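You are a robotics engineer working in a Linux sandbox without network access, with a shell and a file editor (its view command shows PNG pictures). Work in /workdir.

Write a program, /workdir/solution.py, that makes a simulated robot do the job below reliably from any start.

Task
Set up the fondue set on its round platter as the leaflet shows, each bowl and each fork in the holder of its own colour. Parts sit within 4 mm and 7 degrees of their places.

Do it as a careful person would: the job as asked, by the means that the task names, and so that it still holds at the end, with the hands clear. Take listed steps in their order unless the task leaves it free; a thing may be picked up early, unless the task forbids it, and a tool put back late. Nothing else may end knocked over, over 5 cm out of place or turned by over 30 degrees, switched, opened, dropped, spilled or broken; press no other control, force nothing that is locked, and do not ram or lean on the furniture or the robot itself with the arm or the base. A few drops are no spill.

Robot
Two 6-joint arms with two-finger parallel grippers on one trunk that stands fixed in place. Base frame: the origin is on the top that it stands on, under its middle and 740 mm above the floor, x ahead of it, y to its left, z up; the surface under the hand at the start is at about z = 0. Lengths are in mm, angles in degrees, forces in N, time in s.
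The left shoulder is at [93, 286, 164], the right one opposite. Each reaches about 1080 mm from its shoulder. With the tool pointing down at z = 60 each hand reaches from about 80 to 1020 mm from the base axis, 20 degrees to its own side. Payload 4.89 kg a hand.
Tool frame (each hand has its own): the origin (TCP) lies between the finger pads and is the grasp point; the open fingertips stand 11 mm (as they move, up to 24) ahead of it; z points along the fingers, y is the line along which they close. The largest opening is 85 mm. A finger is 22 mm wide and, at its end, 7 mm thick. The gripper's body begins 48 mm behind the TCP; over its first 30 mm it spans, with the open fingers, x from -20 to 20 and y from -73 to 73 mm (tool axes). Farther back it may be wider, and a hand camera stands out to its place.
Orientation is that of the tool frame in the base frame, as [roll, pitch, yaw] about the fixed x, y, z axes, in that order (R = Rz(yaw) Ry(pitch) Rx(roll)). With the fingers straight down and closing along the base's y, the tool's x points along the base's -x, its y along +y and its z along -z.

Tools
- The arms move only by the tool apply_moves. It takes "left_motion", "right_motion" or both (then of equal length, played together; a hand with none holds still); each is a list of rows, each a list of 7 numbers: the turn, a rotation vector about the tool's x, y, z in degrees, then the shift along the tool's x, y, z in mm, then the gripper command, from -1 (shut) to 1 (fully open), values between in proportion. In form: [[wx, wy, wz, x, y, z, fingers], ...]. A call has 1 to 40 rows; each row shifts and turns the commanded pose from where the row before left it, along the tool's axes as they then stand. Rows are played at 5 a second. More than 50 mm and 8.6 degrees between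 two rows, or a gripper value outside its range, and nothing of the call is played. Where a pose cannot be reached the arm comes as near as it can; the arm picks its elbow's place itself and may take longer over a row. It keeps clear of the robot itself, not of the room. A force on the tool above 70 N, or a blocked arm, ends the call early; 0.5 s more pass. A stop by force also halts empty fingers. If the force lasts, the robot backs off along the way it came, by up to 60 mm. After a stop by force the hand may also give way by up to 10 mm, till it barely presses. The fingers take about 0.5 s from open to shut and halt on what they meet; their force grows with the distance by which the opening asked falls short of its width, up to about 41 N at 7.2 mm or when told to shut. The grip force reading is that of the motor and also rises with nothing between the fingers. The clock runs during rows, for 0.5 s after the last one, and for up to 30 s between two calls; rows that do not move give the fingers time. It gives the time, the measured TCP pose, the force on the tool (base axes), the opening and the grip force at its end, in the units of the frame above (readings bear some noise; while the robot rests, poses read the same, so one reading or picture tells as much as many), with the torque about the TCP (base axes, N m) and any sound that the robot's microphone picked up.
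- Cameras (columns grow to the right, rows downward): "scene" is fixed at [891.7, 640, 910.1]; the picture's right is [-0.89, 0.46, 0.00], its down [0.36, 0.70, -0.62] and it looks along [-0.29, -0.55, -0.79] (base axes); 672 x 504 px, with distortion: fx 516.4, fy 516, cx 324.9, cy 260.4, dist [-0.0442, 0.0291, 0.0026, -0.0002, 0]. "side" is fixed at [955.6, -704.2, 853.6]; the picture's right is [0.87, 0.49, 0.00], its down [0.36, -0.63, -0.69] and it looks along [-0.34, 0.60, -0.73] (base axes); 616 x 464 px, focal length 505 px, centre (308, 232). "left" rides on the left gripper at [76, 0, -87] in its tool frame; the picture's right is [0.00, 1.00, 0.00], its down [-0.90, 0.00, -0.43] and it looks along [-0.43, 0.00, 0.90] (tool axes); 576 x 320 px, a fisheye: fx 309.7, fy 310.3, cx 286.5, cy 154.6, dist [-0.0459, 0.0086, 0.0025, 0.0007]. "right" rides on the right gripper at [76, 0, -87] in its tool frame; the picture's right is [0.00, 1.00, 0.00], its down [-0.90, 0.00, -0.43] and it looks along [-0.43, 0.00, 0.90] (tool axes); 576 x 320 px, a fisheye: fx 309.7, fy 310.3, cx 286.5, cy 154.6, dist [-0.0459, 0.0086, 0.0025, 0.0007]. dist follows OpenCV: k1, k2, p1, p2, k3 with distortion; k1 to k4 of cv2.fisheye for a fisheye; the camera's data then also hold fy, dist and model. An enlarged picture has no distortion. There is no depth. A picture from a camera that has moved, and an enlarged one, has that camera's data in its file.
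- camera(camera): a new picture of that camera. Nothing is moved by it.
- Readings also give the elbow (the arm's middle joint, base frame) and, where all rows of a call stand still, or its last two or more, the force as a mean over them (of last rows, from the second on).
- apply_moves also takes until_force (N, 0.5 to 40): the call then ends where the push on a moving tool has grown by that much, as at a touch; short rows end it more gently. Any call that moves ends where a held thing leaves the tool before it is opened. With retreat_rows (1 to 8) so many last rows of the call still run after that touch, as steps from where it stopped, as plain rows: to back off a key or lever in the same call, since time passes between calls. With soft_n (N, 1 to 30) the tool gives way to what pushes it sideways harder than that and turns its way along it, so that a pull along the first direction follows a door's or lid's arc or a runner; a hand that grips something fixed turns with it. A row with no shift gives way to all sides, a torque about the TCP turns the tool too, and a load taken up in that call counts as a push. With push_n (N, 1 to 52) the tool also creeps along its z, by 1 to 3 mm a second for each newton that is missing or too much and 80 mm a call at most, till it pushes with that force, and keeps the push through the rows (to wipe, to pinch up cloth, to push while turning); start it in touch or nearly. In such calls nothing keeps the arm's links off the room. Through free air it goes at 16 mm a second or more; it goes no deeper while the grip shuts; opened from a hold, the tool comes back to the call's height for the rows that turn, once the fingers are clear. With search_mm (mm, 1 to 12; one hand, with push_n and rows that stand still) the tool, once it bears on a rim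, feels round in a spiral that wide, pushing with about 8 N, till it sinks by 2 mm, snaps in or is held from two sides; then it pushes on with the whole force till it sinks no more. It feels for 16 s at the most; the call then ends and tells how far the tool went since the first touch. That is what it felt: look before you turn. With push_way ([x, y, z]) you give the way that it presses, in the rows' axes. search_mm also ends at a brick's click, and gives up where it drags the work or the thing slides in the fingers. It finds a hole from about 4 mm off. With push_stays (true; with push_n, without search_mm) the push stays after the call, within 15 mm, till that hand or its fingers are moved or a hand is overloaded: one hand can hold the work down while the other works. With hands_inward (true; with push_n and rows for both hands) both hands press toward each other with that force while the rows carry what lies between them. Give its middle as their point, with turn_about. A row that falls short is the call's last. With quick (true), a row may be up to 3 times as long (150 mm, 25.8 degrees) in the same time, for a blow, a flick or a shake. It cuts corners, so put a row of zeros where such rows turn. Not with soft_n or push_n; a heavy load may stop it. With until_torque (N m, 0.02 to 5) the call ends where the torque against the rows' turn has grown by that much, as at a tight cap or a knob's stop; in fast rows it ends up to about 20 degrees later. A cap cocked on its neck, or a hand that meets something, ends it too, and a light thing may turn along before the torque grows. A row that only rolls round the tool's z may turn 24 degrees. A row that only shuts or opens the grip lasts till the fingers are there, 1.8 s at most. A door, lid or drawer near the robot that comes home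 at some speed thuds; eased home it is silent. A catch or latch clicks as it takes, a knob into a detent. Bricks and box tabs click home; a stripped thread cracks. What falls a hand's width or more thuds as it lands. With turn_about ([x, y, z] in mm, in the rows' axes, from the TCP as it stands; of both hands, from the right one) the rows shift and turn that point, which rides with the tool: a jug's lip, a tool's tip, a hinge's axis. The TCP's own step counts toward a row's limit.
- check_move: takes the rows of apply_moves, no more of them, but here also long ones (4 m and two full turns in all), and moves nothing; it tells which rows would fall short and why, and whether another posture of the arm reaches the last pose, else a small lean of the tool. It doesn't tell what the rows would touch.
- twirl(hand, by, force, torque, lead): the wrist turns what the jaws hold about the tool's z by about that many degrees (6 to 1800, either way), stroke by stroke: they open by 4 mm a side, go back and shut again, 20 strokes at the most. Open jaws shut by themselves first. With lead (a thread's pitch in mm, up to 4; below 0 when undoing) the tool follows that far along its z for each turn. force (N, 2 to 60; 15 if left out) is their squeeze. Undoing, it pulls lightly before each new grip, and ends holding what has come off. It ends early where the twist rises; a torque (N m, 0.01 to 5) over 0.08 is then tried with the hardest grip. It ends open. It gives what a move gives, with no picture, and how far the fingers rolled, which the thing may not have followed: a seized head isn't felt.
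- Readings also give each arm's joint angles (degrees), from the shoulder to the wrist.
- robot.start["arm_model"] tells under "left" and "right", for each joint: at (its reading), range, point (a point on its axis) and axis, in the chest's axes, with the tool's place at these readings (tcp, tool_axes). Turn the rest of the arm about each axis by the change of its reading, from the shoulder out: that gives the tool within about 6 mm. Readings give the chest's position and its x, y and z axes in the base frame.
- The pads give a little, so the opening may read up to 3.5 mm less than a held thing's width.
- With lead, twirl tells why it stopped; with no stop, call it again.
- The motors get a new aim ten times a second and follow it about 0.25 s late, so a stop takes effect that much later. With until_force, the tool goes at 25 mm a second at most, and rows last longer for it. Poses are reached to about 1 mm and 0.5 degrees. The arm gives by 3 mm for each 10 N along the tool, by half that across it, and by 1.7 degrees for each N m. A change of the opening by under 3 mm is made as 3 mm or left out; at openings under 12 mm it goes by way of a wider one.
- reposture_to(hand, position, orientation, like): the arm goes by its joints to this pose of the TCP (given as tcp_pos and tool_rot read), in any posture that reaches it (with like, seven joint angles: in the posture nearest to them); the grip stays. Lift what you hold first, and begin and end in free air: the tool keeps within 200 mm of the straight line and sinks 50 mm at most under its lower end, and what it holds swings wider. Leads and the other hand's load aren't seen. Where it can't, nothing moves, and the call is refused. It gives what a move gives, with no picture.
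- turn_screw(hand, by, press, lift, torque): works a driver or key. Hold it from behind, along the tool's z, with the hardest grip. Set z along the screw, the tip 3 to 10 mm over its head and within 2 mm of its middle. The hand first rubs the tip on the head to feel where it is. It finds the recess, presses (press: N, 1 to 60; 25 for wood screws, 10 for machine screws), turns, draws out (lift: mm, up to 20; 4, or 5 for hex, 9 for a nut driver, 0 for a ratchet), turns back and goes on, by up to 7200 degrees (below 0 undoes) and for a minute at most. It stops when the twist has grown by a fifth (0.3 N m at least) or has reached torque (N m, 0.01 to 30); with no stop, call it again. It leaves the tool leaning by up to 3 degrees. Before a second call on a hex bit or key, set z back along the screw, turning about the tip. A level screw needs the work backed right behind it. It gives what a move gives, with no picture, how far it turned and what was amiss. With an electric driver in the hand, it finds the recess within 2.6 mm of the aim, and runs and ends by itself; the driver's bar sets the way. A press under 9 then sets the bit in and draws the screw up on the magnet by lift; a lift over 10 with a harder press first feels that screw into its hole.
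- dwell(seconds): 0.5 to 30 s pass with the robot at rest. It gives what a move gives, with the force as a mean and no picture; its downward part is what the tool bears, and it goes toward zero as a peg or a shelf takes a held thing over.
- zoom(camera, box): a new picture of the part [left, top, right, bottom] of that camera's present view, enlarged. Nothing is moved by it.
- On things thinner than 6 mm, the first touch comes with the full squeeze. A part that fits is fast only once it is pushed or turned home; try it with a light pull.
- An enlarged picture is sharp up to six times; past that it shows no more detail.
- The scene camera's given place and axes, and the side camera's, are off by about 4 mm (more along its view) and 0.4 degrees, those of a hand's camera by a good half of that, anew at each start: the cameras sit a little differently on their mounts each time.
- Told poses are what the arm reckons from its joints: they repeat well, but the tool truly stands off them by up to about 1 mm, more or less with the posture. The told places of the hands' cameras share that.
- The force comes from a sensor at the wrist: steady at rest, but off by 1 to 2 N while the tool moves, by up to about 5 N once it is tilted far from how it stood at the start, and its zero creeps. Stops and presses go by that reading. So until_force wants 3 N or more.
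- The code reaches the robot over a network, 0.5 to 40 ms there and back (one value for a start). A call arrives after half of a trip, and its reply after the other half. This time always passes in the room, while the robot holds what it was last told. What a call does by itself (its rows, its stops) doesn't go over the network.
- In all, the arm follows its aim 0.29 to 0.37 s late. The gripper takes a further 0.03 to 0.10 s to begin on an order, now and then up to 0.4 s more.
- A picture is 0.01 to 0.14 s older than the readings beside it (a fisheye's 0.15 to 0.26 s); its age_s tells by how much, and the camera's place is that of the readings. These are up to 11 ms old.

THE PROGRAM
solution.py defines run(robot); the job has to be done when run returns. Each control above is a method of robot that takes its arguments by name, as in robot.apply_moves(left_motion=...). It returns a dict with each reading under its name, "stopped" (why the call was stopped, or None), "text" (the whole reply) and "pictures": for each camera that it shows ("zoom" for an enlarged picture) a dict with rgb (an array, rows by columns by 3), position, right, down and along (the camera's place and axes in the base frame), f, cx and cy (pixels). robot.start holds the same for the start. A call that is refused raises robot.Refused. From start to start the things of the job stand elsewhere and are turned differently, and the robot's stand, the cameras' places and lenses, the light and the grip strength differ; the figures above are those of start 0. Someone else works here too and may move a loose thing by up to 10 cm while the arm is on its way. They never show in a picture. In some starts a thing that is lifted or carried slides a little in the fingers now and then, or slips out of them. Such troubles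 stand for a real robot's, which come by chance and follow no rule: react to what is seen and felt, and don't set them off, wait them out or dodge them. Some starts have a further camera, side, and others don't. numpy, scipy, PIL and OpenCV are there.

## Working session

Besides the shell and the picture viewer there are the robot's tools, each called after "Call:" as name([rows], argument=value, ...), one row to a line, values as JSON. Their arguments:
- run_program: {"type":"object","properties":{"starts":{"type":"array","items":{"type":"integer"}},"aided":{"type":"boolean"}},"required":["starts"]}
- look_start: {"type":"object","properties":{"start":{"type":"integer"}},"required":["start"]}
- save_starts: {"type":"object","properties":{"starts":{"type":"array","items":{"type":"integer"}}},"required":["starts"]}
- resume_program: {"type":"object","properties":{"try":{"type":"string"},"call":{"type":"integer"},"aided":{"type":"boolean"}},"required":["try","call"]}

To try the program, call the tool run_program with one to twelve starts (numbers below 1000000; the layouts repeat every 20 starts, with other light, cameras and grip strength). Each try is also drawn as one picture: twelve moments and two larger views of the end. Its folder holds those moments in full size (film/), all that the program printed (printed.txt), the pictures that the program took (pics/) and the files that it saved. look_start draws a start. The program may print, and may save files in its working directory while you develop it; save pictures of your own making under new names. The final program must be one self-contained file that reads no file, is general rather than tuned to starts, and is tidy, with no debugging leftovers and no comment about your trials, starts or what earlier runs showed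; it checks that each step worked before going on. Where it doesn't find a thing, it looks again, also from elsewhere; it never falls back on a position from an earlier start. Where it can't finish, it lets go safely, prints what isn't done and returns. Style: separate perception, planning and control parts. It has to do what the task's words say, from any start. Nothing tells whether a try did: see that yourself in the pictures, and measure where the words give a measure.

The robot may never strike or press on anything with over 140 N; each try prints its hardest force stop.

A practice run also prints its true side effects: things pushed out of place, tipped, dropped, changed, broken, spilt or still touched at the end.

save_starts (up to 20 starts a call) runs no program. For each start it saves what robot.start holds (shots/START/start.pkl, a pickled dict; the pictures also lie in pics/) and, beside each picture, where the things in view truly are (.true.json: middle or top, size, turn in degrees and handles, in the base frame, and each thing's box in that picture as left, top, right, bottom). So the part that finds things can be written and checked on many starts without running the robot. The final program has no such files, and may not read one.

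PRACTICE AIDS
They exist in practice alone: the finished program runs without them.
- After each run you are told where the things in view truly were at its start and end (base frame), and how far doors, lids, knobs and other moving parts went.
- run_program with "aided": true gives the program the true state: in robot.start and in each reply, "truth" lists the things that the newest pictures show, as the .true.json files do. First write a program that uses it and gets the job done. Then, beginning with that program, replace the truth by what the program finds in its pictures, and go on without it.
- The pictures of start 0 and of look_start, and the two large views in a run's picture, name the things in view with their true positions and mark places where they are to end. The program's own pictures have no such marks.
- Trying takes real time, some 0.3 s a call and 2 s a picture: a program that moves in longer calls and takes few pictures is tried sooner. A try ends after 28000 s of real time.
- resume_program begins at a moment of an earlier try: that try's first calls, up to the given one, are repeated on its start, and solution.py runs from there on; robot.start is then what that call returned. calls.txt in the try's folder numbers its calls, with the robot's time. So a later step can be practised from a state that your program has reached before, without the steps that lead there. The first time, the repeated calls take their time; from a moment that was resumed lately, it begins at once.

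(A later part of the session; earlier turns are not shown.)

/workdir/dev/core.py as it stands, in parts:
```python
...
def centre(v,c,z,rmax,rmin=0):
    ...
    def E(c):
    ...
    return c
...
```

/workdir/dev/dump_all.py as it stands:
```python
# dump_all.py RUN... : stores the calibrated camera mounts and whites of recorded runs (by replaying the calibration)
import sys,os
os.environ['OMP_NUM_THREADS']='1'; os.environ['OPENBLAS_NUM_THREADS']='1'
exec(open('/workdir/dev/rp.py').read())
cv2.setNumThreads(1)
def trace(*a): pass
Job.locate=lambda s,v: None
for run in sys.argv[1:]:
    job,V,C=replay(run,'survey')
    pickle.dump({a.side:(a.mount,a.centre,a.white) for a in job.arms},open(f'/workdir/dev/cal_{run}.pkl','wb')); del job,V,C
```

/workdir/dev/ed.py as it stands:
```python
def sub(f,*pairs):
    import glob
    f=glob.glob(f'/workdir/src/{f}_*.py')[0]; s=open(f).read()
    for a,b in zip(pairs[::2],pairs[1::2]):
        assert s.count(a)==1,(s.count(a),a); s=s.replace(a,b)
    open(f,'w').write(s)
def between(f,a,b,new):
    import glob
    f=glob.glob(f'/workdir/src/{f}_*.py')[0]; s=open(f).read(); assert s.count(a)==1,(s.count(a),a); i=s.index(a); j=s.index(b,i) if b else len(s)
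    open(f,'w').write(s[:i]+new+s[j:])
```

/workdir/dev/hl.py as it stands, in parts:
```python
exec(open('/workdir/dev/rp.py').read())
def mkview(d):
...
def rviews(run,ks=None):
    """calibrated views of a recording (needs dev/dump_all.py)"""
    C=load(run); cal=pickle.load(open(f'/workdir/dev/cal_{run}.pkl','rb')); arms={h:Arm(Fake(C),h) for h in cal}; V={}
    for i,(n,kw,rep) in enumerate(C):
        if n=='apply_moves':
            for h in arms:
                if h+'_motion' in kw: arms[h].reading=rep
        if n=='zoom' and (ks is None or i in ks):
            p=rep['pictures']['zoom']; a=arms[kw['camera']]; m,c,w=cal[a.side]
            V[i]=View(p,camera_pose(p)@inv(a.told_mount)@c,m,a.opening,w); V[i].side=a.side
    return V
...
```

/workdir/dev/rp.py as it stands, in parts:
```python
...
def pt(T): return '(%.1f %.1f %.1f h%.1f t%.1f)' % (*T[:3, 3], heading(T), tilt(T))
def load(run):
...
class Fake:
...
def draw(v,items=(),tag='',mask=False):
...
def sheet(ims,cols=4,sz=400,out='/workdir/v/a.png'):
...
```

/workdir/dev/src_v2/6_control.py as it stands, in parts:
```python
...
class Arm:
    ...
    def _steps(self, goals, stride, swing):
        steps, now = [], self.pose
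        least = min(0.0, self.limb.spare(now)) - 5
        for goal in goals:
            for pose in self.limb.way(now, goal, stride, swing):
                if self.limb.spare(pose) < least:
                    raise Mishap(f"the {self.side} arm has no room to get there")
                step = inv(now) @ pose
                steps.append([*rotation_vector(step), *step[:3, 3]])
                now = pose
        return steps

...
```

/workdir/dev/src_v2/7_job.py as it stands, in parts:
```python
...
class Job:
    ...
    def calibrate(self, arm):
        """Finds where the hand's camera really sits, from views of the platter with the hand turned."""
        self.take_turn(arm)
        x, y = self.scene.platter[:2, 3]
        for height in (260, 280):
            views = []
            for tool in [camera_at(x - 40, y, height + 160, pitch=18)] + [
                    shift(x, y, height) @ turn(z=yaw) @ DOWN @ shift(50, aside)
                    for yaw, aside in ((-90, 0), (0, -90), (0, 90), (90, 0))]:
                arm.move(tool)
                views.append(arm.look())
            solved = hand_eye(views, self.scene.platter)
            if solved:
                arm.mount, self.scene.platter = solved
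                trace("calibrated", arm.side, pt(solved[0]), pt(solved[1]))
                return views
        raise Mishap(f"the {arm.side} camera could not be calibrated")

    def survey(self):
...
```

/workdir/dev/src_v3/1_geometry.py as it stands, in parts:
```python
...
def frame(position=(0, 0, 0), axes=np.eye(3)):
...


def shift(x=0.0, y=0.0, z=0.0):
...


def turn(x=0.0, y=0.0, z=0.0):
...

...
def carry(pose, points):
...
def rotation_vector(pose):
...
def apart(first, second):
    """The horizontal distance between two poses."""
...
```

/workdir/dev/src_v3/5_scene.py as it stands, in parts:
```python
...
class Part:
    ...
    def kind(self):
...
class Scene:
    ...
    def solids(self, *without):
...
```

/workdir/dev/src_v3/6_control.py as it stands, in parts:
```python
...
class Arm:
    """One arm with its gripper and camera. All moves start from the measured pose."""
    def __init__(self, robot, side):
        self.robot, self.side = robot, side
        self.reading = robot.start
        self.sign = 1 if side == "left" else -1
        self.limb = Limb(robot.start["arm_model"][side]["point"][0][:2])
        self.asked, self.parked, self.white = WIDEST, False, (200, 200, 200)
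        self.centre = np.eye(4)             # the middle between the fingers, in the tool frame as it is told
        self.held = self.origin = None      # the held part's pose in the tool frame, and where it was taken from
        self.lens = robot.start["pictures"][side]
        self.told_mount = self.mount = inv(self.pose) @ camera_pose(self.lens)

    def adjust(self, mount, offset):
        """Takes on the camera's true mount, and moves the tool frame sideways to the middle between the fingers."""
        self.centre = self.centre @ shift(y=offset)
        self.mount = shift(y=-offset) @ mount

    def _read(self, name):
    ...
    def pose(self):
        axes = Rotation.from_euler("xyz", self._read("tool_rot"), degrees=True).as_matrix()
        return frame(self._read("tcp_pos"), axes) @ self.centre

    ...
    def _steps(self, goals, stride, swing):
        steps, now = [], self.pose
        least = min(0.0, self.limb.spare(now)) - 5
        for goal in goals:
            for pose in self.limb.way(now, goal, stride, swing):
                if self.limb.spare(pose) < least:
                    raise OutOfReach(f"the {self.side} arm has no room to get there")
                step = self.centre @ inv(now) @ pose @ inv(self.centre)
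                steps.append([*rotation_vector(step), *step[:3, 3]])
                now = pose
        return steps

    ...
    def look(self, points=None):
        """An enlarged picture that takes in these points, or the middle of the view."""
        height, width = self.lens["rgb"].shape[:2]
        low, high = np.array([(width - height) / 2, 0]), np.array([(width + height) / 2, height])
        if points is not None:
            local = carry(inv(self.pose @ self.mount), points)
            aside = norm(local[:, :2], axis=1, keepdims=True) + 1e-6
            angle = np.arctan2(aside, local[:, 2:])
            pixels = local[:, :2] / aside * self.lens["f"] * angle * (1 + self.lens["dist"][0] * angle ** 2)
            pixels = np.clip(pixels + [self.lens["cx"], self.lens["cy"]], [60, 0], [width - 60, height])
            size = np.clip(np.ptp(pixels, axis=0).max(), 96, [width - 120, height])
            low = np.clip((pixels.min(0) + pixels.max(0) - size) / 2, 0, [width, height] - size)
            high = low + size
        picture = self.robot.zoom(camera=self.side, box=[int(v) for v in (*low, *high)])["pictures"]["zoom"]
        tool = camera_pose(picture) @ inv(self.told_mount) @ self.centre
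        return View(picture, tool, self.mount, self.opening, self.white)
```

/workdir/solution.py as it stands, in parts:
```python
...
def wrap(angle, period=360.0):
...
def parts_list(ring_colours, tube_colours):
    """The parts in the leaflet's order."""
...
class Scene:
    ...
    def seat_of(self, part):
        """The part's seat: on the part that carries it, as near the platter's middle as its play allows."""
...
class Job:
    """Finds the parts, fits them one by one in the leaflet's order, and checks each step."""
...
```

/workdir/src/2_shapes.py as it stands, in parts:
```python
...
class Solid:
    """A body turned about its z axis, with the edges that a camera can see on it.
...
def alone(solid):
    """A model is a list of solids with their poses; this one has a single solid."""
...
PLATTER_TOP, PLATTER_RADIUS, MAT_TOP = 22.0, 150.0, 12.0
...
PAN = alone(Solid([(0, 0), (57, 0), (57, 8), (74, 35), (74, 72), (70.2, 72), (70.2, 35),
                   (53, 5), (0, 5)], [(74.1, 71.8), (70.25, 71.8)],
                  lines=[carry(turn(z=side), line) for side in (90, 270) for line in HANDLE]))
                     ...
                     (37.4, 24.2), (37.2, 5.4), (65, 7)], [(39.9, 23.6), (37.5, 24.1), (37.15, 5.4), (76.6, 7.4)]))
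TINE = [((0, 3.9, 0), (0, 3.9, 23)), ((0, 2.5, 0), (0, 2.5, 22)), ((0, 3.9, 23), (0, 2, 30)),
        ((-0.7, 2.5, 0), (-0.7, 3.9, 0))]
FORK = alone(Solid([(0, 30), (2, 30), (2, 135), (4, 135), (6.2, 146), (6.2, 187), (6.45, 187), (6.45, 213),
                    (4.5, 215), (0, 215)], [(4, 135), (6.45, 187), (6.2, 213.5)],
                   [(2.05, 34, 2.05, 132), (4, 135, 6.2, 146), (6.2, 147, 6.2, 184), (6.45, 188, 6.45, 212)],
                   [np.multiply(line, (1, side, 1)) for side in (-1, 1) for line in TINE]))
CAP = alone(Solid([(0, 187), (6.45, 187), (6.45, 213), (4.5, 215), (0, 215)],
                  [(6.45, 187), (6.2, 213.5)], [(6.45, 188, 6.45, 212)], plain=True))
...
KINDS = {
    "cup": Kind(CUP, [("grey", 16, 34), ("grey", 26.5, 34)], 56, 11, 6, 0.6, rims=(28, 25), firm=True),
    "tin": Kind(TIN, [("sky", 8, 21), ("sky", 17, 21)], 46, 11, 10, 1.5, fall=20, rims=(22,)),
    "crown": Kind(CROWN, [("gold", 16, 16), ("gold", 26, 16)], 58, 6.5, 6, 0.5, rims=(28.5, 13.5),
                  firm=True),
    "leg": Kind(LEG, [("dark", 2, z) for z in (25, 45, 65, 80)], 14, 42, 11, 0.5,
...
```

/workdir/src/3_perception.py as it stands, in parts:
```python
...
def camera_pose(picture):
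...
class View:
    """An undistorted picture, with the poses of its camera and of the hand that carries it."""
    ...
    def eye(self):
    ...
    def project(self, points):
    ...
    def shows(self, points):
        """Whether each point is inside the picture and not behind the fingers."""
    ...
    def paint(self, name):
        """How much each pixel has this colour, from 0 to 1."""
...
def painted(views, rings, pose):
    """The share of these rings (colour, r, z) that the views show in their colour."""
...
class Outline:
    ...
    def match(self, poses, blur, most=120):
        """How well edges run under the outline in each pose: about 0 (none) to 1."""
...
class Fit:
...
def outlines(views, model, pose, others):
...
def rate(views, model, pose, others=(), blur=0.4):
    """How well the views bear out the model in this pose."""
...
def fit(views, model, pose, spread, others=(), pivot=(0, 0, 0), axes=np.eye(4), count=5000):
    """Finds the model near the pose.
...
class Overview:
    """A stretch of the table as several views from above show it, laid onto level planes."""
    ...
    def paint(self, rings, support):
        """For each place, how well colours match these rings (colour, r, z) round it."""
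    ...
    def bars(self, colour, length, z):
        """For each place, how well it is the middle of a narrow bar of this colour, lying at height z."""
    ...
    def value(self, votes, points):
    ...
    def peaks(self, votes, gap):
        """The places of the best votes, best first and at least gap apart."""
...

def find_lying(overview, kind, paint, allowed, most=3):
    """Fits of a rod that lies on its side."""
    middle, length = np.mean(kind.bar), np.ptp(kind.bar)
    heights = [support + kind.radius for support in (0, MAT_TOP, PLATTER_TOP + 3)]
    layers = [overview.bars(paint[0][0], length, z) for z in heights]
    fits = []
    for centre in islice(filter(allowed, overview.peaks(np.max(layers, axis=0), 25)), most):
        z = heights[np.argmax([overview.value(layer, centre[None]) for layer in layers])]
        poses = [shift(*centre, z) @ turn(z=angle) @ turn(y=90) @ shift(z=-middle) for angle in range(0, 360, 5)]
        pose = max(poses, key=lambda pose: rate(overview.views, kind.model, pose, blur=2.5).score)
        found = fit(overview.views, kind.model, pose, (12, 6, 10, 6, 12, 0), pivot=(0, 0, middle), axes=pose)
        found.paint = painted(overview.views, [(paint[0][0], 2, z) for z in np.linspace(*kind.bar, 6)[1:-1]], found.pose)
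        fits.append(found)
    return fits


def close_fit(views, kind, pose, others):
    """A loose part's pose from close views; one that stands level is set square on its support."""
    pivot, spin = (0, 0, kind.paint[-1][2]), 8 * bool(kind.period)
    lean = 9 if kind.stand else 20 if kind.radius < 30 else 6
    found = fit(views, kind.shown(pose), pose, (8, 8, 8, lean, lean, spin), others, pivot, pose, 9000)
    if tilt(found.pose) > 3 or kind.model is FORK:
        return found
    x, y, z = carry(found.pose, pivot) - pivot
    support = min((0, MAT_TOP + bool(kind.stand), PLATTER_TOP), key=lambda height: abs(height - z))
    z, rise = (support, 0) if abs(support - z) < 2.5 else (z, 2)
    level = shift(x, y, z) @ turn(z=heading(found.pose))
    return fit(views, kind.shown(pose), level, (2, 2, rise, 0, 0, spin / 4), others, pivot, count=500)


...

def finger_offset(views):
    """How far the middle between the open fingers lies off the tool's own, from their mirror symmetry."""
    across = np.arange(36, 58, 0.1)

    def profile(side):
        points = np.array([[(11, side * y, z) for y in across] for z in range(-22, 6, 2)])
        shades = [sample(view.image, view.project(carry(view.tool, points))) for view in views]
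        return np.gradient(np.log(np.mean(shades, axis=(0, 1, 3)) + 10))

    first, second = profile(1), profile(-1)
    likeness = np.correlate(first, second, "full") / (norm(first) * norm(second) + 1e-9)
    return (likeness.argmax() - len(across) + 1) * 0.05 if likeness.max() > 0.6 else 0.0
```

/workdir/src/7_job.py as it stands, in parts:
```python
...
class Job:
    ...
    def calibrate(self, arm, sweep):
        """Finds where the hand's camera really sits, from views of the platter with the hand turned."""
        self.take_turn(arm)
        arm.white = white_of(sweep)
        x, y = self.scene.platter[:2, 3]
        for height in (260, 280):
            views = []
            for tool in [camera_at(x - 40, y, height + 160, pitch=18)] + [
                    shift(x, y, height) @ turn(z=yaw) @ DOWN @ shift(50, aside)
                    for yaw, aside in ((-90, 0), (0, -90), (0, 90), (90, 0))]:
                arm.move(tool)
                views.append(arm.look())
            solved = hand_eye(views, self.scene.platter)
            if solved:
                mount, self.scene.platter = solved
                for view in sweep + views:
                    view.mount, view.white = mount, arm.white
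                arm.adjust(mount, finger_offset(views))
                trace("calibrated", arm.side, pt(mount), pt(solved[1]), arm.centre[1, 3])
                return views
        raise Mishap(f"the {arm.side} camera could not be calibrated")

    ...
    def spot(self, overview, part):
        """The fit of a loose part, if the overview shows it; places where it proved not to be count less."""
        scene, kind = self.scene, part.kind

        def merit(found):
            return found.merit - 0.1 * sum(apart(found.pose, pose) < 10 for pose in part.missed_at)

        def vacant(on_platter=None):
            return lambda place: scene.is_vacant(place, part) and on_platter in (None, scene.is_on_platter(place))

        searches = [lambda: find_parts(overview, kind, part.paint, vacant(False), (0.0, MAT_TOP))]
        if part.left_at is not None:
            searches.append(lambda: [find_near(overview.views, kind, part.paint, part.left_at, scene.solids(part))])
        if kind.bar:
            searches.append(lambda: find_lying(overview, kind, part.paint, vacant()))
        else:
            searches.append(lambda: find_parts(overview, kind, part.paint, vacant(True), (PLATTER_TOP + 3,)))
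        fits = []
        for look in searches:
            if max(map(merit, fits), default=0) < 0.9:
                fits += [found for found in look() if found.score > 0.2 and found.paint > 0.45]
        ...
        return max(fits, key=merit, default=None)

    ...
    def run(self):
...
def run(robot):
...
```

```bash
cd /workdir && cat > /tmp/t8.py <<'E'
exec(open('dev/hl.py').read())
for run in('022_start1','022_start4'):
  C=load(run); arms={h:Arm(Fake(C),h) for h in('left','right')}; out=[]
  for i,(n,kw,r) in enumerate(C):
    if n=='apply_moves':
        for h in arms:
            if h+'_motion' in kw: arms[h].reading=r
    if n=='zoom':
        a=arms[kw['camera']]; p=r['pictures']['zoom']; e=inv(a.pose)@camera_pose(p)@inv(a.told_mount)
        if norm(e[:3,3])>0.8: out.append(f"{i} {e[:3,3].round(1)} {rotation_vector(e).round(1)}")
  print(run,'\n'.join(out[:24]))
print(repr(p['right'].tolist()),{k:v for k,v in p.items() if k not in('rgb','right','down','along')},[k for k in r]); print(r['text'][:300])
E
python3 /tmp/t8.py
```

```text
022_start1 36 [1.  0.8 0.4] [ 0. -0.  0.]
42 [ 0.9 -1.3  0.3] [0.1 0.  0. ]
48 [-1.4  2.  -0.2] [-0.   0.1 -0. ]
54 [ 2.3  1.7 -0.2] [ 0.  -0.  -0.1]
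56 [ 1.6  0.5 -0.3] [ 0.  -0.1 -0. ]
58 [ 1.6  0.6 -0.2] [-0.  -0.  -0.1]
61 [1.6 0.6 0. ] [-0.   0.  -0.1]
65 [ 1.4  0.8 -0.2] [ 0.1  0.  -0.1]
66 [ 1.4  0.8 -0.2] [ 0.1  0.  -0.1]
72 [ 1.5  0.5 -0.1] [-0.  -0.  -0.1]
73 [ 1.6  0.6 -0.1] [-0.  -0.  -0.1]
75 [ 1.   0.2 -0.3] [ 0.  0. -0.]
77 [ 1.1  0.1 -0.4] [-0.  0. -0.]
80 [ 1.2  0.2 -0.2] [ 0.  -0.1 -0. ]
84 [ 1.5  0.6 -0.3] [-0. -0.  0.]
85 [ 1.5  0.6 -0.3] [-0. -0.  0.]
91 [ 1.4  0.4 -0.3] [ 0. -0. -0.]
92 [ 1.4  0.4 -0.3] [ 0. -0. -0.]
103 [1.2 0.4 0. ] [ 0.   0.  -0.1]
104 [1.2 0.4 0. ] [ 0.1  0.  -0.1]
111 [1.7 0.7 0.2] [-0.  -0.1 -0.1]
112 [1.7 0.7 0.1] [-0.  -0.1 -0.1]
116 [0.8 0.7 0.2] [-0.  -0.1 -0. ]
121 [0.6 0.6 0.4] [-0.1 -0.   0. ]
022_start4 20 [-0.1 -0.   1.2] [ 0. -0. -0.]
22 [ 0.  -0.3  1.3] [ 0.1 -0.1  0. ]
24 [-0.  -0.1  1.3] [ 0.  0. -0.]
26 [0.2 0.1 1.1] [-0. -0. -0.]
28 [ 0.2 -0.1  0.8] [ 0.1 -0.  -0. ]
36 [-1.   0.6  0.1] [0.1 0.1 0. ]
42 [ 1.   1.3 -0.4] [ 0.1 -0.  -0. ]
46 [0.1 0.  1. ] [ 0. -0. -0.]
48 [-1.5 -2.5  0.4] [ 0.1 -0.  -0. ]
54 [-2.4  0.9  0.1] [ 0.1 -0.1  0. ]
56 [-0.8  0.8  0.1] [ 0.1 -0.1  0. ]
58 [-0.5  0.8  0.1] [ 0.  -0.1 -0. ]
61 [-0.6  0.8  0.2] [ 0.  -0.1 -0. ]
65 [-1.5  1.   0.1] [ 0.1 -0.1 -0. ]
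66 [-1.5  1.   0.1] [ 0.1 -0.1 -0. ]
72 [-1.4  1.2  0.2] [ 0.1 -0.1 -0.1]
73 [-1.4  1.2  0.2] [ 0.1 -0.1 -0.1]
75 [-0.7  0.9  0.3] [ 0.1 -0.1 -0. ]
80 [-0.6  0.5  0.3] [ 0.1 -0.  -0. ]
84 [-0.8  0.9  0.2] [ 0.  -0.1  0. ]
85 [-0.8  0.9  0.2] [ 0.  -0.1  0. ]
91 [-1.   0.8  0. ] [ 0.1 -0.   0. ]
92 [-1.   0.8  0. ] [ 0.1 -0.   0. ]
94 [-0.4 -1.5  0.1] [0.1 0.  0. ]
[0.0072, 1.0, 0.0006] {'position': array([ 597.7, -459.7,  470.3]), 'f': 435.5, 'cx': 284.3, 'cy': 275.4, 'age_s': 0.212} ['stopped', 'text', 'time', 'left_tcp_pos', 'left_tool_rot', 'left_force', 'left_moment', 'left_grip_width', 'left_grip_force', 'left_joint angles', 'left_elbow', 'right_tcp_pos', 'right_tool_rot', 'right_force', 'right_moment', 'right_grip_width', 'right_grip_force', 'right_joint angles', 'right_elbow', "right joints allow a turn about the tool's z of", 'chest position', 'chest axes', 'truth', 'pictures']
time: 911.2
left_tcp_pos: [481.4, 480.6, 358.9]
left_tool_rot: [-179.8, -25.7, 179.9]
left_force: [0.6, 0.4, 0.2]
left_moment: [-0.03, 0.06, 0.02]
left_grip_width: 85.2
left_grip_force: 0.0
left_joint angles: [-21.3, 4.1, 0.0, 81.4, 61.4, 98.9, -19.4]
left_elbow: [91.0, 425.1, 588.1]
right_tcp_pos: 
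```

```bash
cd /workdir && cat > /tmp/t8.py <<'E'
exec(open('dev/hl.py').read())
for run in('022_start1','022_start4','022_start11','022_start2'):
  C=load(run); arms={h:Arm(Fake(C),h) for h in('left','right')}; D={h:[] for h in arms}; cal=pickle.load(open(f'dev/cal_{run}.pkl','rb'))
  for i,(n,kw,r) in enumerate(C):
    if n=='apply_moves':
        for h in arms:
            if h+'_motion' in kw: arms[h].reading=r
    if n=='zoom':
        a=arms[kw['camera']]; p=r['pictures']['zoom']; D[a.side].append((a.pose,camera_pose(p)))
  for h,L in D.items():
    A=np.vstack([np.hstack([T[:3,:3],np.eye(3)]) for T,c in L]); b=np.concatenate([c[:3,3]-T[:3,3] for T,c in L])
    x=np.linalg.lstsq(A,b,rcond=None)[0]; res=(b-A@x).reshape(-1,3)
    rot=np.array([rotation_vector(inv(T)@c@inv(arms[h].told_mount)) for T,c in L])
    print(run[9:],h,'tool',x[:3],'base',x[3:],'res sd',res.std(0),'max',abs(res).max(0),'rot sd',rot.std(0),'finger',round(cal[h][1][1,3],2),'mount',cal[h][0][:3,3])
E
python3 /tmp/t8.py
```

```text
1 left tool [ 75.65   0.02 -87.04] base [0.88 0.1  0.48] res sd [0.15 0.15 0.15] max [0.61 0.46 0.46] rot sd [0.04 0.03 0.03] finger 0.1 mount [ 74.85  -1.51 -88.83]
1 right tool [ 75.7    0.01 -87.06] base [ 0.24 -1.89  1.1 ] res sd [0.16 0.16 0.15] max [0.41 0.51 0.46] rot sd [0.04 0.03 0.03] finger -1.4 mount [ 74.91   0.45 -83.7 ]
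4 left tool [ 75.7    0.04 -87.18] base [-0.21 -0.92  0.33] res sd [0.16 0.14 0.16] max [0.53 0.35 0.56] rot sd [0.03 0.03 0.03] finger -0.7 mount [ 74.72   0.39 -86.01]
4 right tool [ 75.73  -0.05 -86.93] base [-1.81  0.43  1.2 ] res sd [0.12 0.15 0.15] max [0.27 0.42 0.36] rot sd [0.03 0.05 0.03] finger 0.85 mount [ 77.51   0.42 -87.61]
11 left tool [ 75.71   0.   -87.08] base [-0.83 -0.27  0.37] res sd [0.15 0.18 0.18] max [0.36 0.57 0.49] rot sd [0.06 0.07 0.03] finger 0.5 mount [ 78.05   1.61 -84.55]
11 right tool [ 75.76  -0.01 -87.02] base [-0.47  1.68  1.05] res sd [0.14 0.16 0.15] max [0.38 0.41 0.37] rot sd [0.05 0.08 0.04] finger 2.3 mount [ 77.32   0.21 -91.05]
2 left tool [ 75.76  -0.02 -87.24] base [ 0.64 -0.62  0.24] res sd [0.16 0.19 0.15] max [0.5  0.49 0.5 ] rot sd [0.04 0.04 0.03] finger -0.95 mount [ 79.01  -0.92 -88.72]
2 right tool [ 75.69   0.02 -86.87] base [-1.28 -1.31  1.17] res sd [0.16 0.16 0.13] max [0.44 0.53 0.34] rot sd [0.04 0.04 0.03] finger -1.15 mount [ 77.78  -0.06 -86.74]
```

```bash
cd /workdir && python3 - <<'E'
exec(open('dev/ed.py').read())
between(3,'\n\ndef finger_offset(views):',None,'')
sub(6,'''        self.centre = np.eye(4)             # the middle between the fingers, in the tool frame as it is told
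''','','''        self.told_mount = self.mount = inv(self.pose) @ camera_pose(self.lens)

    def adjust(self, mount, offset):
        """Takes on the camera's true mount, and moves the tool frame sideways to the middle between the fingers."""
        self.centre = self.centre @ shift(y=offset)
        self.mount = shift(y=-offset) @ mount
''','''        self.mount = inv(self.pose) @ camera_pose(self.lens)
''','frame(self._read("tcp_pos"), axes) @ self.centre','frame(self._read("tcp_pos"), axes)',
'step = self.centre @ inv(now) @ pose @ inv(self.centre)','step = inv(now) @ pose',
'''        tool = camera_pose(picture) @ inv(self.told_mount) @ self.centre
        return View(picture, tool, self.mount''','''        return View(picture, self.pose, self.mount''')
sub(7,'''                mount, self.scene.platter = solved
                for view in sweep + views:
                    view.mount, view.white = mount, arm.white
                arm.adjust(mount, finger_offset(views))
                trace("calibrated", arm.side, pt(mount), pt(solved[1]), arm.centre[1, 3])
''','''                arm.mount, self.scene.platter = solved
                for view in sweep + views:
                    view.mount, view.white = arm.mount, arm.white
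                trace("calibrated", arm.side, pt(arm.mount), pt(solved[1]))
''')
sub(2,'(53, 5), (0, 5)], [(74.1, 71.8), (70.25, 71.8)],','(53, 5), (0, 5)], [(74.1, 71.8), (70.25, 71.8), (52.1, 5)],')
s=open('dev/hl.py').read().replace("m,c,w=cal[a.side]","m,w=cal[a.side]").replace("camera_pose(p)@inv(a.told_mount)@c","a.pose"); open('dev/hl.py','w').write(s)
s=open('dev/dump_all.py').read().replace("(a.mount,a.centre,a.white)","(a.mount,a.white)").replace("def trace(*a): pass\n",""); open('dev/dump_all.py','w').write(s)
s=open('dev/rp.py').read().replace("camera_pose(p)@inv(a.told_mount)","a.pose"); open('dev/rp.py','w').write(s)
E
tail -5 src/3_perception.py; (python3 dev/dump_all.py 022_start1 022_start2 022_start4 > /tmp/a.log &) ; python3 dev/dump_all.py 022_start5 022_start11 022_start12; sleep 5; cat /tmp/a.log
cat > /tmp/t9.py <<'E'
exec(open('dev/hl.py').read())
src=open('dev/src_v3/3_perception.py').read(); exec(src[src.index('def finger_offset'):])
for s in (1,2,4,5,11,12):
    V=rviews(f'022_start{s}',range(28,56)); print(s,[round(finger_offset([v for v in V.values() if v.side==h][-5:]),2) for h in('left','right')])
E
python3 /tmp/t9.py
```

```text
            misses.append((view.project(carry(pose, points)) - pixels).ravel() / view.scale(pivot))
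        return np.concatenate(misses)

    solution = least_squares(errors, np.zeros(9), loss="soft_l1", f_scale=0.3)
    return unpack(solution.x) if np.percentile(np.abs(solution.fun), 90) < 0.8 else None
calibrated left (73.6 0.7 -83.3 h89.6 t25.5) (540.2 5.0 0.0 h-0.8 t0.0)
calibrated right (75.9 -0.0 -84.5 h90.6 t25.5) (539.2 4.8 0.0 h-0.9 t0.0)
calibrated left (77.2 1.6 -84.8 h90.2 t25.7) (530.3 5.3 0.0 h0.1 t0.0)
calibrated right (77.0 0.1 -91.2 h89.9 t25.4) (530.1 5.1 0.0 h-0.1 t0.0)
calibrated left (76.2 -1.8 -87.1 h90.0 t25.3) (529.9 5.1 0.0 h0.1 t0.0)
calibrated right (76.9 -0.4 -85.4 h90.0 t25.5) (530.2 5.0 0.0 h-0.1 t0.0)
calibrated left (75.1 -1.9 -88.9 h90.0 t25.4) (530.1 4.1 0.0 h-0.1 t0.0)
calibrated right (75.3 -0.0 -84.0 h89.7 t25.5) (530.4 5.1 0.0 h0.0 t0.0)
calibrated left (79.5 -1.0 -88.8 h89.9 t25.6) (530.3 4.8 -0.0 h0.0 t0.0)
calibrated right (75.7 0.2 -86.7 h90.2 t25.7) (530.0 5.3 -0.0 h0.0 t0.0)
calibrated left (74.7 0.2 -86.2 h89.8 t25.6) (530.1 5.0 0.0 h-0.0 t0.0)
calibrated right (74.6 -0.1 -87.8 h90.1 t25.4) (530.4 4.9 0.0 h-0.1 t0.0)
1 [np.float64(-0.3), np.float64(0.05)]
2 [np.float64(-0.15), np.float64(0.2)]
4 [np.float64(-0.25), np.float64(-0.3)]
5 [np.float64(0.15), np.float64(0.1)]
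11 [np.float64(0.0), np.float64(0.05)]
12 [np.float64(-0.2), np.float64(0.05)]
```

```bash
cd /workdir && cat > /tmp/t10.py <<'E'
exec(open('dev/hl.py').read())
V=rviews('022_start1',range(498,528)); vs=list(V.values()); ov=Overview(vs); kind=KINDS['fork']; paint=[('green',2,195),('green',2,208)]
print(len(vs))
for z in (6.5,18.5,31.5):
    L=ov.bars('green',28,z); print(z,[(p.round(),round(float(ov.value(L,p[None])[0]),2)) for p in islice(ov.peaks(L,25),5)])
F=find_lying(ov,kind,paint,lambda p:True)
for f in F: print(pt(f.pose),carry(f.pose,(0,0,201)).round(),round(f.score,2),round(f.paint,2),np.round(f.scores,2))
sheet([draw(v,[(FORK,F[0].pose)],k) for k,v in V.items() if k>512 or k in(507,509)][:8],4,400)
E
python3 /tmp/t10.py
```

```text
12
6.5 [(array([735., -61.]), 0.94), (array([641., -82.]), 0.3), (array([641., -26.]), 0.26), (array([661.,  14.]), 0.21), (array([612., -80.]), 0.2)]
18.5 [(array([732., -61.]), 0.92), (array([642., -82.]), 0.33), (array([662.,   6.]), 0.29), (array([635., -29.]), 0.27), (array([618., -84.]), 0.27)]
31.5 [(array([728., -62.]), 0.55), (array([662.,   5.]), 0.54), (array([638., -85.]), 0.33), (array([634., -32.]), 0.29), (array([654., -65.]), 0.29)]
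(729.3 -259.9 -0.5 h87.5 t87.2) [738. -59.  10.] 0.15 0.67 [0.09 0.2  0.14 0.17 0.18]
(720.5 200.9 12.6 h-105.8 t85.8) [666.   8.  27.] 0.08 0.37 [0.08 0.1  0.1  0.03 0.1  0.04]
(473.9 -187.1 7.9 h31.0 t87.2) [646. -84.  18.] 0.05 0.28 [ 0.06  0.01  0.07 -0.01  0.05  0.05  0.04  0.1 ]
```

View /workdir/v/a.png

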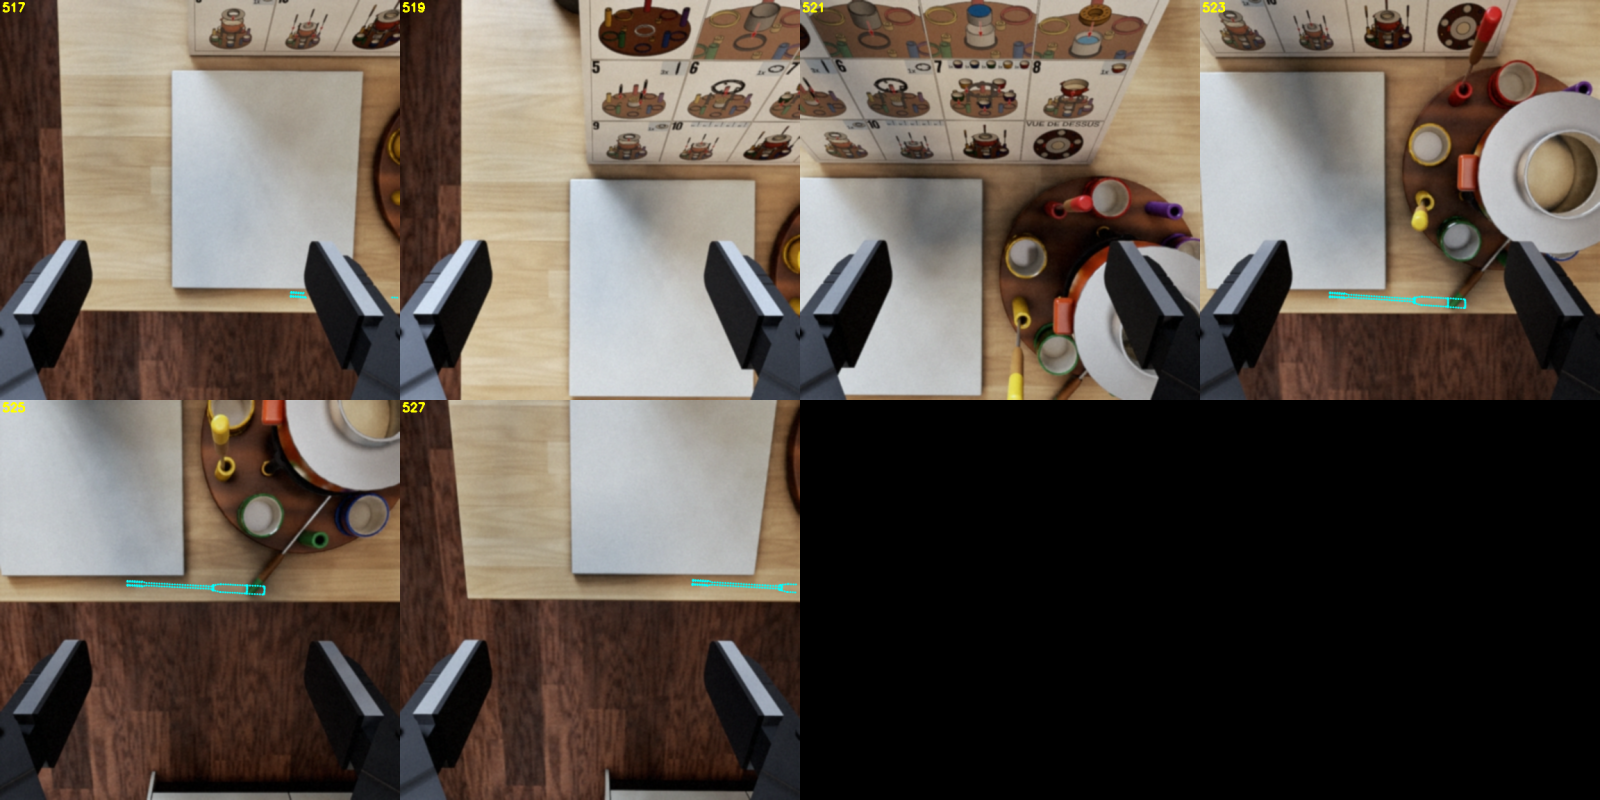

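```bash
cd /workdir && head -30 dev/j2.py; python3 - <<'E'
exec(open('dev/ed.py').read())
between(3,'def find_lying(','def close_fit(','''def find_lying(overview, kind, paint, allowed, others, most=3):
    """Fits of a rod that lies on its side, level or propped on something."""
    views, middle, length = overview.views, np.mean(kind.bar), np.ptp(kind.bar)
    heights = [support + kind.radius for support in (0, MAT_TOP, PLATTER_TOP + 3)]
    layers = [overview.bars(paint[0][0], length, z) for z in heights]
    rings = [(paint[0][0], 2, z) for z in np.linspace(*kind.bar, 6)[1:-1]]

    def best_slope(level):
        poses = np.array([level @ turn(z=yaw) @ turn(y=90 + slope) @ shift(z=-middle)
                          for yaw, slope in product((-3, 0, 3), range(-18, 19, 6))])
        seen = outlines(views, kind.model, poses[len(poses) // 2], ())
        scores = sum((outline.match(poses, 1.5) for outline in seen), np.zeros(len(poses))) / (len(seen) + 1)
        return Fit(poses[scores.argmax()], scores.max())

    fits = []
    for centre in islice(filter(allowed, overview.peaks(np.max(layers, axis=0), 25)), most):
        z = heights[np.argmax([overview.value(layer, centre[None]) for layer in layers])]
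        guesses = [best_slope(shift(*centre, z) @ turn(z=angle)) for angle in range(0, 360, 9)]
        for guess in sorted(guesses, key=lambda guess: -guess.score)[:3]:
            fits.append(fit(views, kind.model, guess.pose, (12, 6, 10, 5, 8, 0), others, (0, 0, middle), guess.pose))
            fits[-1].paint = painted(views, rings, fits[-1].pose)
    return fits


''')
sub(7,'find_lying(overview, kind, part.paint, vacant())','find_lying(overview, kind, part.paint, vacant(), scene.solids(part))','apart(found.pose, pose) < 10 for pose','apart(found.pose, pose) < 30 for pose')
s=open('/tmp/t10.py').read().replace('lambda p:True)','lambda p:True,()); print(time.time()-t0); F.sort(key=lambda f:-f.merit)').replace('F=find','t0=time.time(); F=find').replace('for z in (6.5,18.5,31.5):','for z in ():'); open('/tmp/t10.py','w').write(s)
E
python3 /tmp/t10.py
```

```text
import pickle
def legs(r):
    T=r.get('truth') or []
    if isinstance(T,dict): T=T.get('things',[])
    return [([int(x) for x in t['centre']],t['tilt']) for t in T if t['name'].split()[-1] in('leg','platter')]
def run(robot):
    s=pickle.load(open('/workdir/shots/7/start.pkl','rb')); s.update({k:v for k,v in robot.start.items() if k!='pictures'}); robot.start=s
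    arm=Arm(robot,'left'); arm.asked=2; P=arm.pose; robot.camera(camera='scene'); R=P[:3,:3]
    at=lambda dx,dy,z: frame((578.5+dx,72.8+dy,z),R)
    def load():
        r=arm.reading; return np.array(r.get('left_mean force',r['left_force'])),arm._read('moment')*10
    def enter():
        for k in range(12):
            arm.move(at(.4*np.sin(2*k),.4*np.cos(2*k),104),stride=10)
            arm.feel(at(.4*np.sin(2*k),.4*np.cos(2*k),86),5,1.5)
            if arm.pose[2,3]<93: break
        trace('in after',k,arm.pose[:3,3],*load(),legs(arm.reading))
    for n in range(14):
        enter()
        arm.set_fingers(22,3); trace('    open',*load(),legs(arm.reading))
        c=legs(arm.reading)[0][0]
        if abs(c[1]-14)+abs(c[0]-545)>2: return
        arm.move(at(0,0,90.3),stride=3); arm.set_fingers(2,4)
12
8.824011087417603
(646.2 119.0 8.4 h-63.7 t90.7) [735. -61.   6.] 0.14 0.96 [0.25 0.15 0.17 0.07 0.14]
(551.6 -150.6 3.9 h26.4 t89.4) [732. -61.   6.] 0.13 0.72 [0.1  0.05 0.29 0.14 0.07 0.12 0.26]
(730.8 -264.3 -4.4 h88.2 t85.8) [737. -64.  11.] 0.15 0.68 [0.08 0.21 0.14 0.15 0.19]
(509.0 142.0 10.0 h-41.8 t84.1) [658.   9.  31.] 0.06 0.39 [ 0.22  0.22  0.08  0.06  0.04 -0.01  0.08  0.02]
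(470.2 -2.9 99.9 h2.6 t109.1) [660.   6.  34.] 0.07 0.33 [0.1  0.06 0.01 0.15 0.09 0.04]
(468.8 42.7 -15.5 h-10.3 t77.6) [662.   8.  28.] 0.08 0.26 [0.04 0.08 0.13 0.06 0.1  0.07]
(469.4 -180.6 -2.4 h28.9 t83.8) [644. -84.  19.] 0.05 0.27 [ 0.03 -0.01  0.06  0.03  0.05  0.05  0.06  0.11]
(487.8 -210.7 35.4 h38.8 t95.1) [644. -85.  18.] 0.06 0.21 [0.03 0.09 0.11 0.04 0.04 0.06 0.07]
(741.2 -254.7 -19.0 h119.9 t79.5) [643. -83.  18.] 0.05 0.14 [ 0.04  0.05  0.07 -0.03  0.05  0.05  0.09]
```

```bash
cd /workdir && cat > /tmp/t11.py <<'E'
exec(open('dev/hl.py').read())
V=rviews('022_start1',range(498,528)); vs=list(V.values()); kind=KINDS['fork']
P=shift(735,-61,7)@turn(z=-33)@turn(y=102)@shift(z=-201)
f=fit(vs,FORK,P,(12,6,10,5,8,0),(),(0,0,201),P); print(pt(f.pose),carry(f.pose,(0,0,107)),f.score,np.round(f.scores,2))
for b in (0.4,1,1.5,2.5): print(b,rate(vs,FORK,f.pose,blur=b).score)
ims=[]
for k,v in V.items():
    if v.shows(carry(P,[(0,0,160)]))[0]:
        c=v.project(carry(P,(0,0,120))).astype(int); im=draw(v,[(FORK,f.pose)]); im=cv2.copyMakeBorder(im,130,130,130,130,0); ims.append(im[c[1]:c[1]+260,c[0]:c[0]+260])
sheet(ims,3,520)
E
python3 /tmp/t11.py
```

```text
(569.5 49.0 53.3 h-33.9 t102.2) [656.28  -9.3   30.77] 0.20701052668280787 [ 0.01  0.2   0.29 -0.06  0.2   0.26]
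0.4 0.20701052668280787
1 0.20701052668280787
1.5 0.20984041089854433
2.5 0.2825378612261322
```

View /workdir/v/a.png

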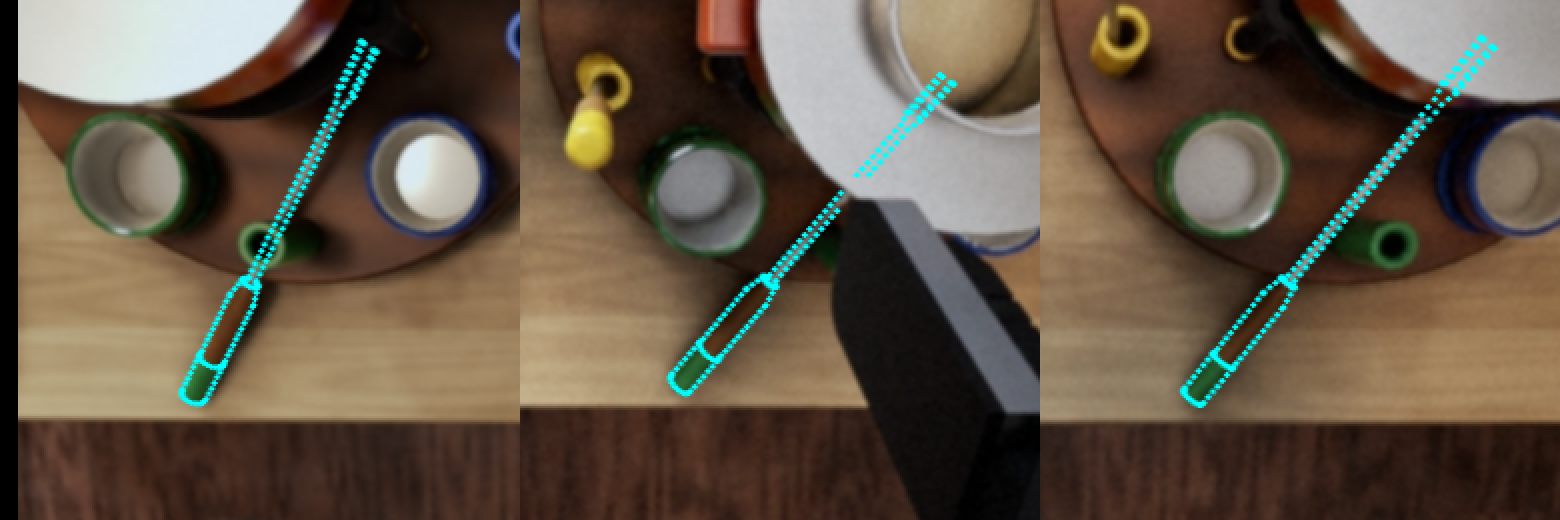

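```bash
cd /workdir && python3 - <<'E'
exec(open('dev/ed.py').read())
between(2,'TINE = [','CAP = alone','''FORK = alone(Solid([(0, 0), (4, 0), (4, 23), (2, 30), (2, 135), (4, 135), (6.2, 146), (6.2, 187), (6.45, 187),
                    (6.45, 213), (4.5, 215), (0, 215)], [(4, 135), (6.45, 187), (6.2, 213.5)],
                   [(2.05, 50, 2.05, 132), (4, 135, 6.2, 146), (6.2, 147, 6.2, 184), (6.45, 188, 6.45, 212)]))
''')
sub(3,'outline.match(poses, 1.5) for outline in seen','outline.match(poses, 2.5) for outline in seen')
E
python3 /tmp/t10.py | head -6; python3 /tmp/t11.py
```

```text
12
7.687842845916748
(570.3 47.9 54.7 h-33.7 t102.7) [733. -61.  10.] 0.31 1.0 [ 0.63  0.29 -0.05  0.33  0.37]
(544.7 -5.5 40.8 h-16.7 t100.0) [734. -62.   6.] 0.12 0.99 [-0.01  0.12  0.06  0.15  0.12]
(553.4 -155.4 11.9 h27.8 t90.8) [731. -62.   9.] 0.1 0.73 [-0.    0.11  0.32  0.12  0.02  0.09  0.38]
(653.7 207.3 20.4 h-87.8 t87.1) [661.   7.  30.] 0.12 0.43 [0.24 0.11 0.09 0.25 0.02 0.12 0.13]
(569.2 48.6 54.6 h-33.7 t102.6) [656.07  -9.4   31.36] 0.31254772485524485 [ 0.62  0.31 -0.07  0.33  0.36]
0.4 0.31254772485524485
1 0.31254772485524485
1.5 0.31181087373736777
2.5 0.4057164656885121
```

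```bash
cd /workdir && cat > build.py <<'E'
# build.py [final] [extra.py [NAME=VALUE...]]: joins src/*.py into solution.py; without "final" keeps trace() lines and adds the recorder
import sys,glob,re
files=sorted(glob.glob('/workdir/src/[1-7]*.py'))+[a for a in sys.argv[1:] if a.endswith('.py')]
s=''.join(open(f).read() for f in files)+''.join('\n'+a+'\n' for a in sys.argv[1:] if '=' in a)
if 'final' in sys.argv: s=''.join(l for l in s.splitlines(True) if not re.match(r'\s*trace\(',l))
else: s+=open('/workdir/dev/wrap.py').read()
open('/workdir/solution.py','w').write(s); compile(s,'solution.py','exec'); print(len(s.splitlines()),'lines')
E
cat > dev/res.py <<'E'


# resumes in the middle of a job: RUN = recording whose calibration is used, DONE = number of fitted parts, PL = platter (x, y, heading)
def prepare(robot):
    import pickle
    s = pickle.load(open(f'/workdir/runs/{RUN}/calls.pkl', 'rb'))[2]
    for p in s['pictures'].values(): p['rgb'] = cv2.imdecode(p['rgb'], 1)
    s.update({k: v for k, v in robot.start.items() if k != 'pictures'}); robot.start = s
    job = Job(robot); cal = pickle.load(open(f'/workdir/dev/cal_{RUN}.pkl', 'rb')); sc = job.scene
    for a in job.arms: a.mount, a.white = cal[a.side]; a.asked = a.opening
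    sc.platter = shift(*PL[:2]) @ turn(z=PL[2])
    sc.parts = parts_list(['red', 'yellow', 'green', 'blue', 'purple'], ['green', 'blue', 'purple', 'red', 'yellow'])
    sc.parts[-5:] = sorted(sc.parts[-5:], key=lambda part: sc.seat_of(part)[1, 3])
    for p in sc.parts[:DONE]: p.pose, p.fitted = p.seat, True
    return job
def run(robot):
    job = prepare(robot)
    if 'UPTO' in globals(): job.assemble = (lambda f: lambda: (job.scene.parts.__delitem__(slice(UPTO, None)), f()))(job.assemble)
    job.run()
E
python3 build.py dev/res.py "RUN='022_start1'" DONE=16 "PL=(530,5,0)"; sed -n '492,498p' runs/022_start1/calls.txt | cut -c1-100
```

```text
1825 lines
492 1003.6 s apply_moves
493 1005.7 s apply_moves
494 1007.4 s apply_moves
495 1007.4 s zoom
496 1007.5 s zoom
497 1009.9 s apply_moves
498 1011.2 s apply_moves
```

Call:
resume_program(try="022_start1", call=494, aided=true)

```text
start 1: the program ran to its end; ended at 1415 s after 171 calls; force stops 0; side effects: none; picture: runs/023_start1/film.png
truly, at the start (base frame, mm): fondue platter middle [530.0, 5.0, 41.0], turned 90.0 degrees; burner cup middle [423.0, -208.0, 29.0], turned 90.0 degrees; fuel gel tin middle [510.0, -205.0, 23.0], turned 90.0 degrees; burner crown middle [675.0, -410.0, 20.0], turned 90.0 degrees; trivet leg middle [680.0, 292.0, 59.0], turned 90.0 degrees; trivet leg middle [680.0, 338.0, 59.0], turned 90.0 degrees; trivet leg middle [680.0, 384.0, 59.0], turned 90.0 degrees; trivet ring middle [633.0, -255.0, 17.0], turned 90.0 degrees; fondue pan middle [475.0, -365.0, 48.0], turned 135.0 degrees; splash guard middle [465.0, 355.0, 25.0], turned 90.0 degrees; sauce bowl middle [507.0, 214.0, 30.0], turned 90.0 degrees; fondue fork middle [629.0, 442.0, 119.0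], turned 90.0 degrees; sauce bowl middle [596.0, 383.0, 30.0], turned -7.0 degrees; fondue fork middle [553.0, 442.0, 119.0], turned 90.0 degrees; sauce bowl middle [680.0, 214.0, 30.0], turned 90.0 degrees; fondue fork middle [705.0, 442.0, 119.0], turned 90.0 degrees
truly, at the end (base frame, mm): fondue platter middle [530.0, 5.0, 41.0], turned 90.0 degrees; burner cup middle [529.0, 5.0, 39.0], turned 97.0 degrees; fuel gel tin middle [528.0, 5.0, 37.0], turned 113.0 degrees; burner crown middle [528.0, 5.0, 58.0], turned 136.0 degrees; trivet leg middle [462.0, 5.0, 69.0], turned 106.0 degrees; trivet leg middle [564.0, -54.0, 69.0], turned -11.0 degrees; trivet leg middle [564.0, 64.0, 69.0], turned -96.0 degrees; trivet ring middle [529.0, 5.0, 109.0], turned 90.0 degrees; fondue pan middle [529.0, 2.0, 144.0], turned -91.0 degrees; splash guard middle [530.0, 1.0, 186.0], turned 56.0 degrees; sauce bowl middle [412.0, 6.0, 40.0], turned 89.0 degrees; fondue fork middle [420.0, -74.0, 129.0], turned 35.0 degrees; sauce bowl middle [494.0, -108.0, 40.0], turned 2.0 degrees; fondue fork middle [568.0, -124.0, 129.0], turned 45.0 degrees; sauce bowl middle [626.0, -64.0, 40.0], turned 99.0 degrees; fondue fork middle [657.0, -10.0, 28.0], turned 72.0 degrees
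green fork: it is not where it was seen
Looking round: the left arm has no room to get there
Looking round: the left arm has no room to get there
Looking round: the left arm has no room to get there
green fork: it is not where it was seen
Looking round: the left arm has no room to get there
Looking round: the left arm has no room to get there
Looking round: the left arm has no room to get there
green fork: it is not where it was seen
Looking round: the left arm has no room to get there
Looking round: the left arm has no room to get there
Looking round: the left arm has no room to get there
green fork: it is not where it was seen
Looking round: the left arm has no room to get there
Looking round: the left arm has no room to get there
Looking round: the left arm has no room to get there
green fork: it is not where it was seen
Looking round: the left arm has no room to get there
Looking round: the left arm has no room to get there
Looking round: the left arm has no room to get there
green fork: it is not where it was seen
Looking round: the left arm has no room to get there
Looking round: the left arm has no room to get there
Looking round: the left arm has no room to get there
Not done: green fork, purple fork, blue fork
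calls 171 sim 1415.0 cpu 38
```

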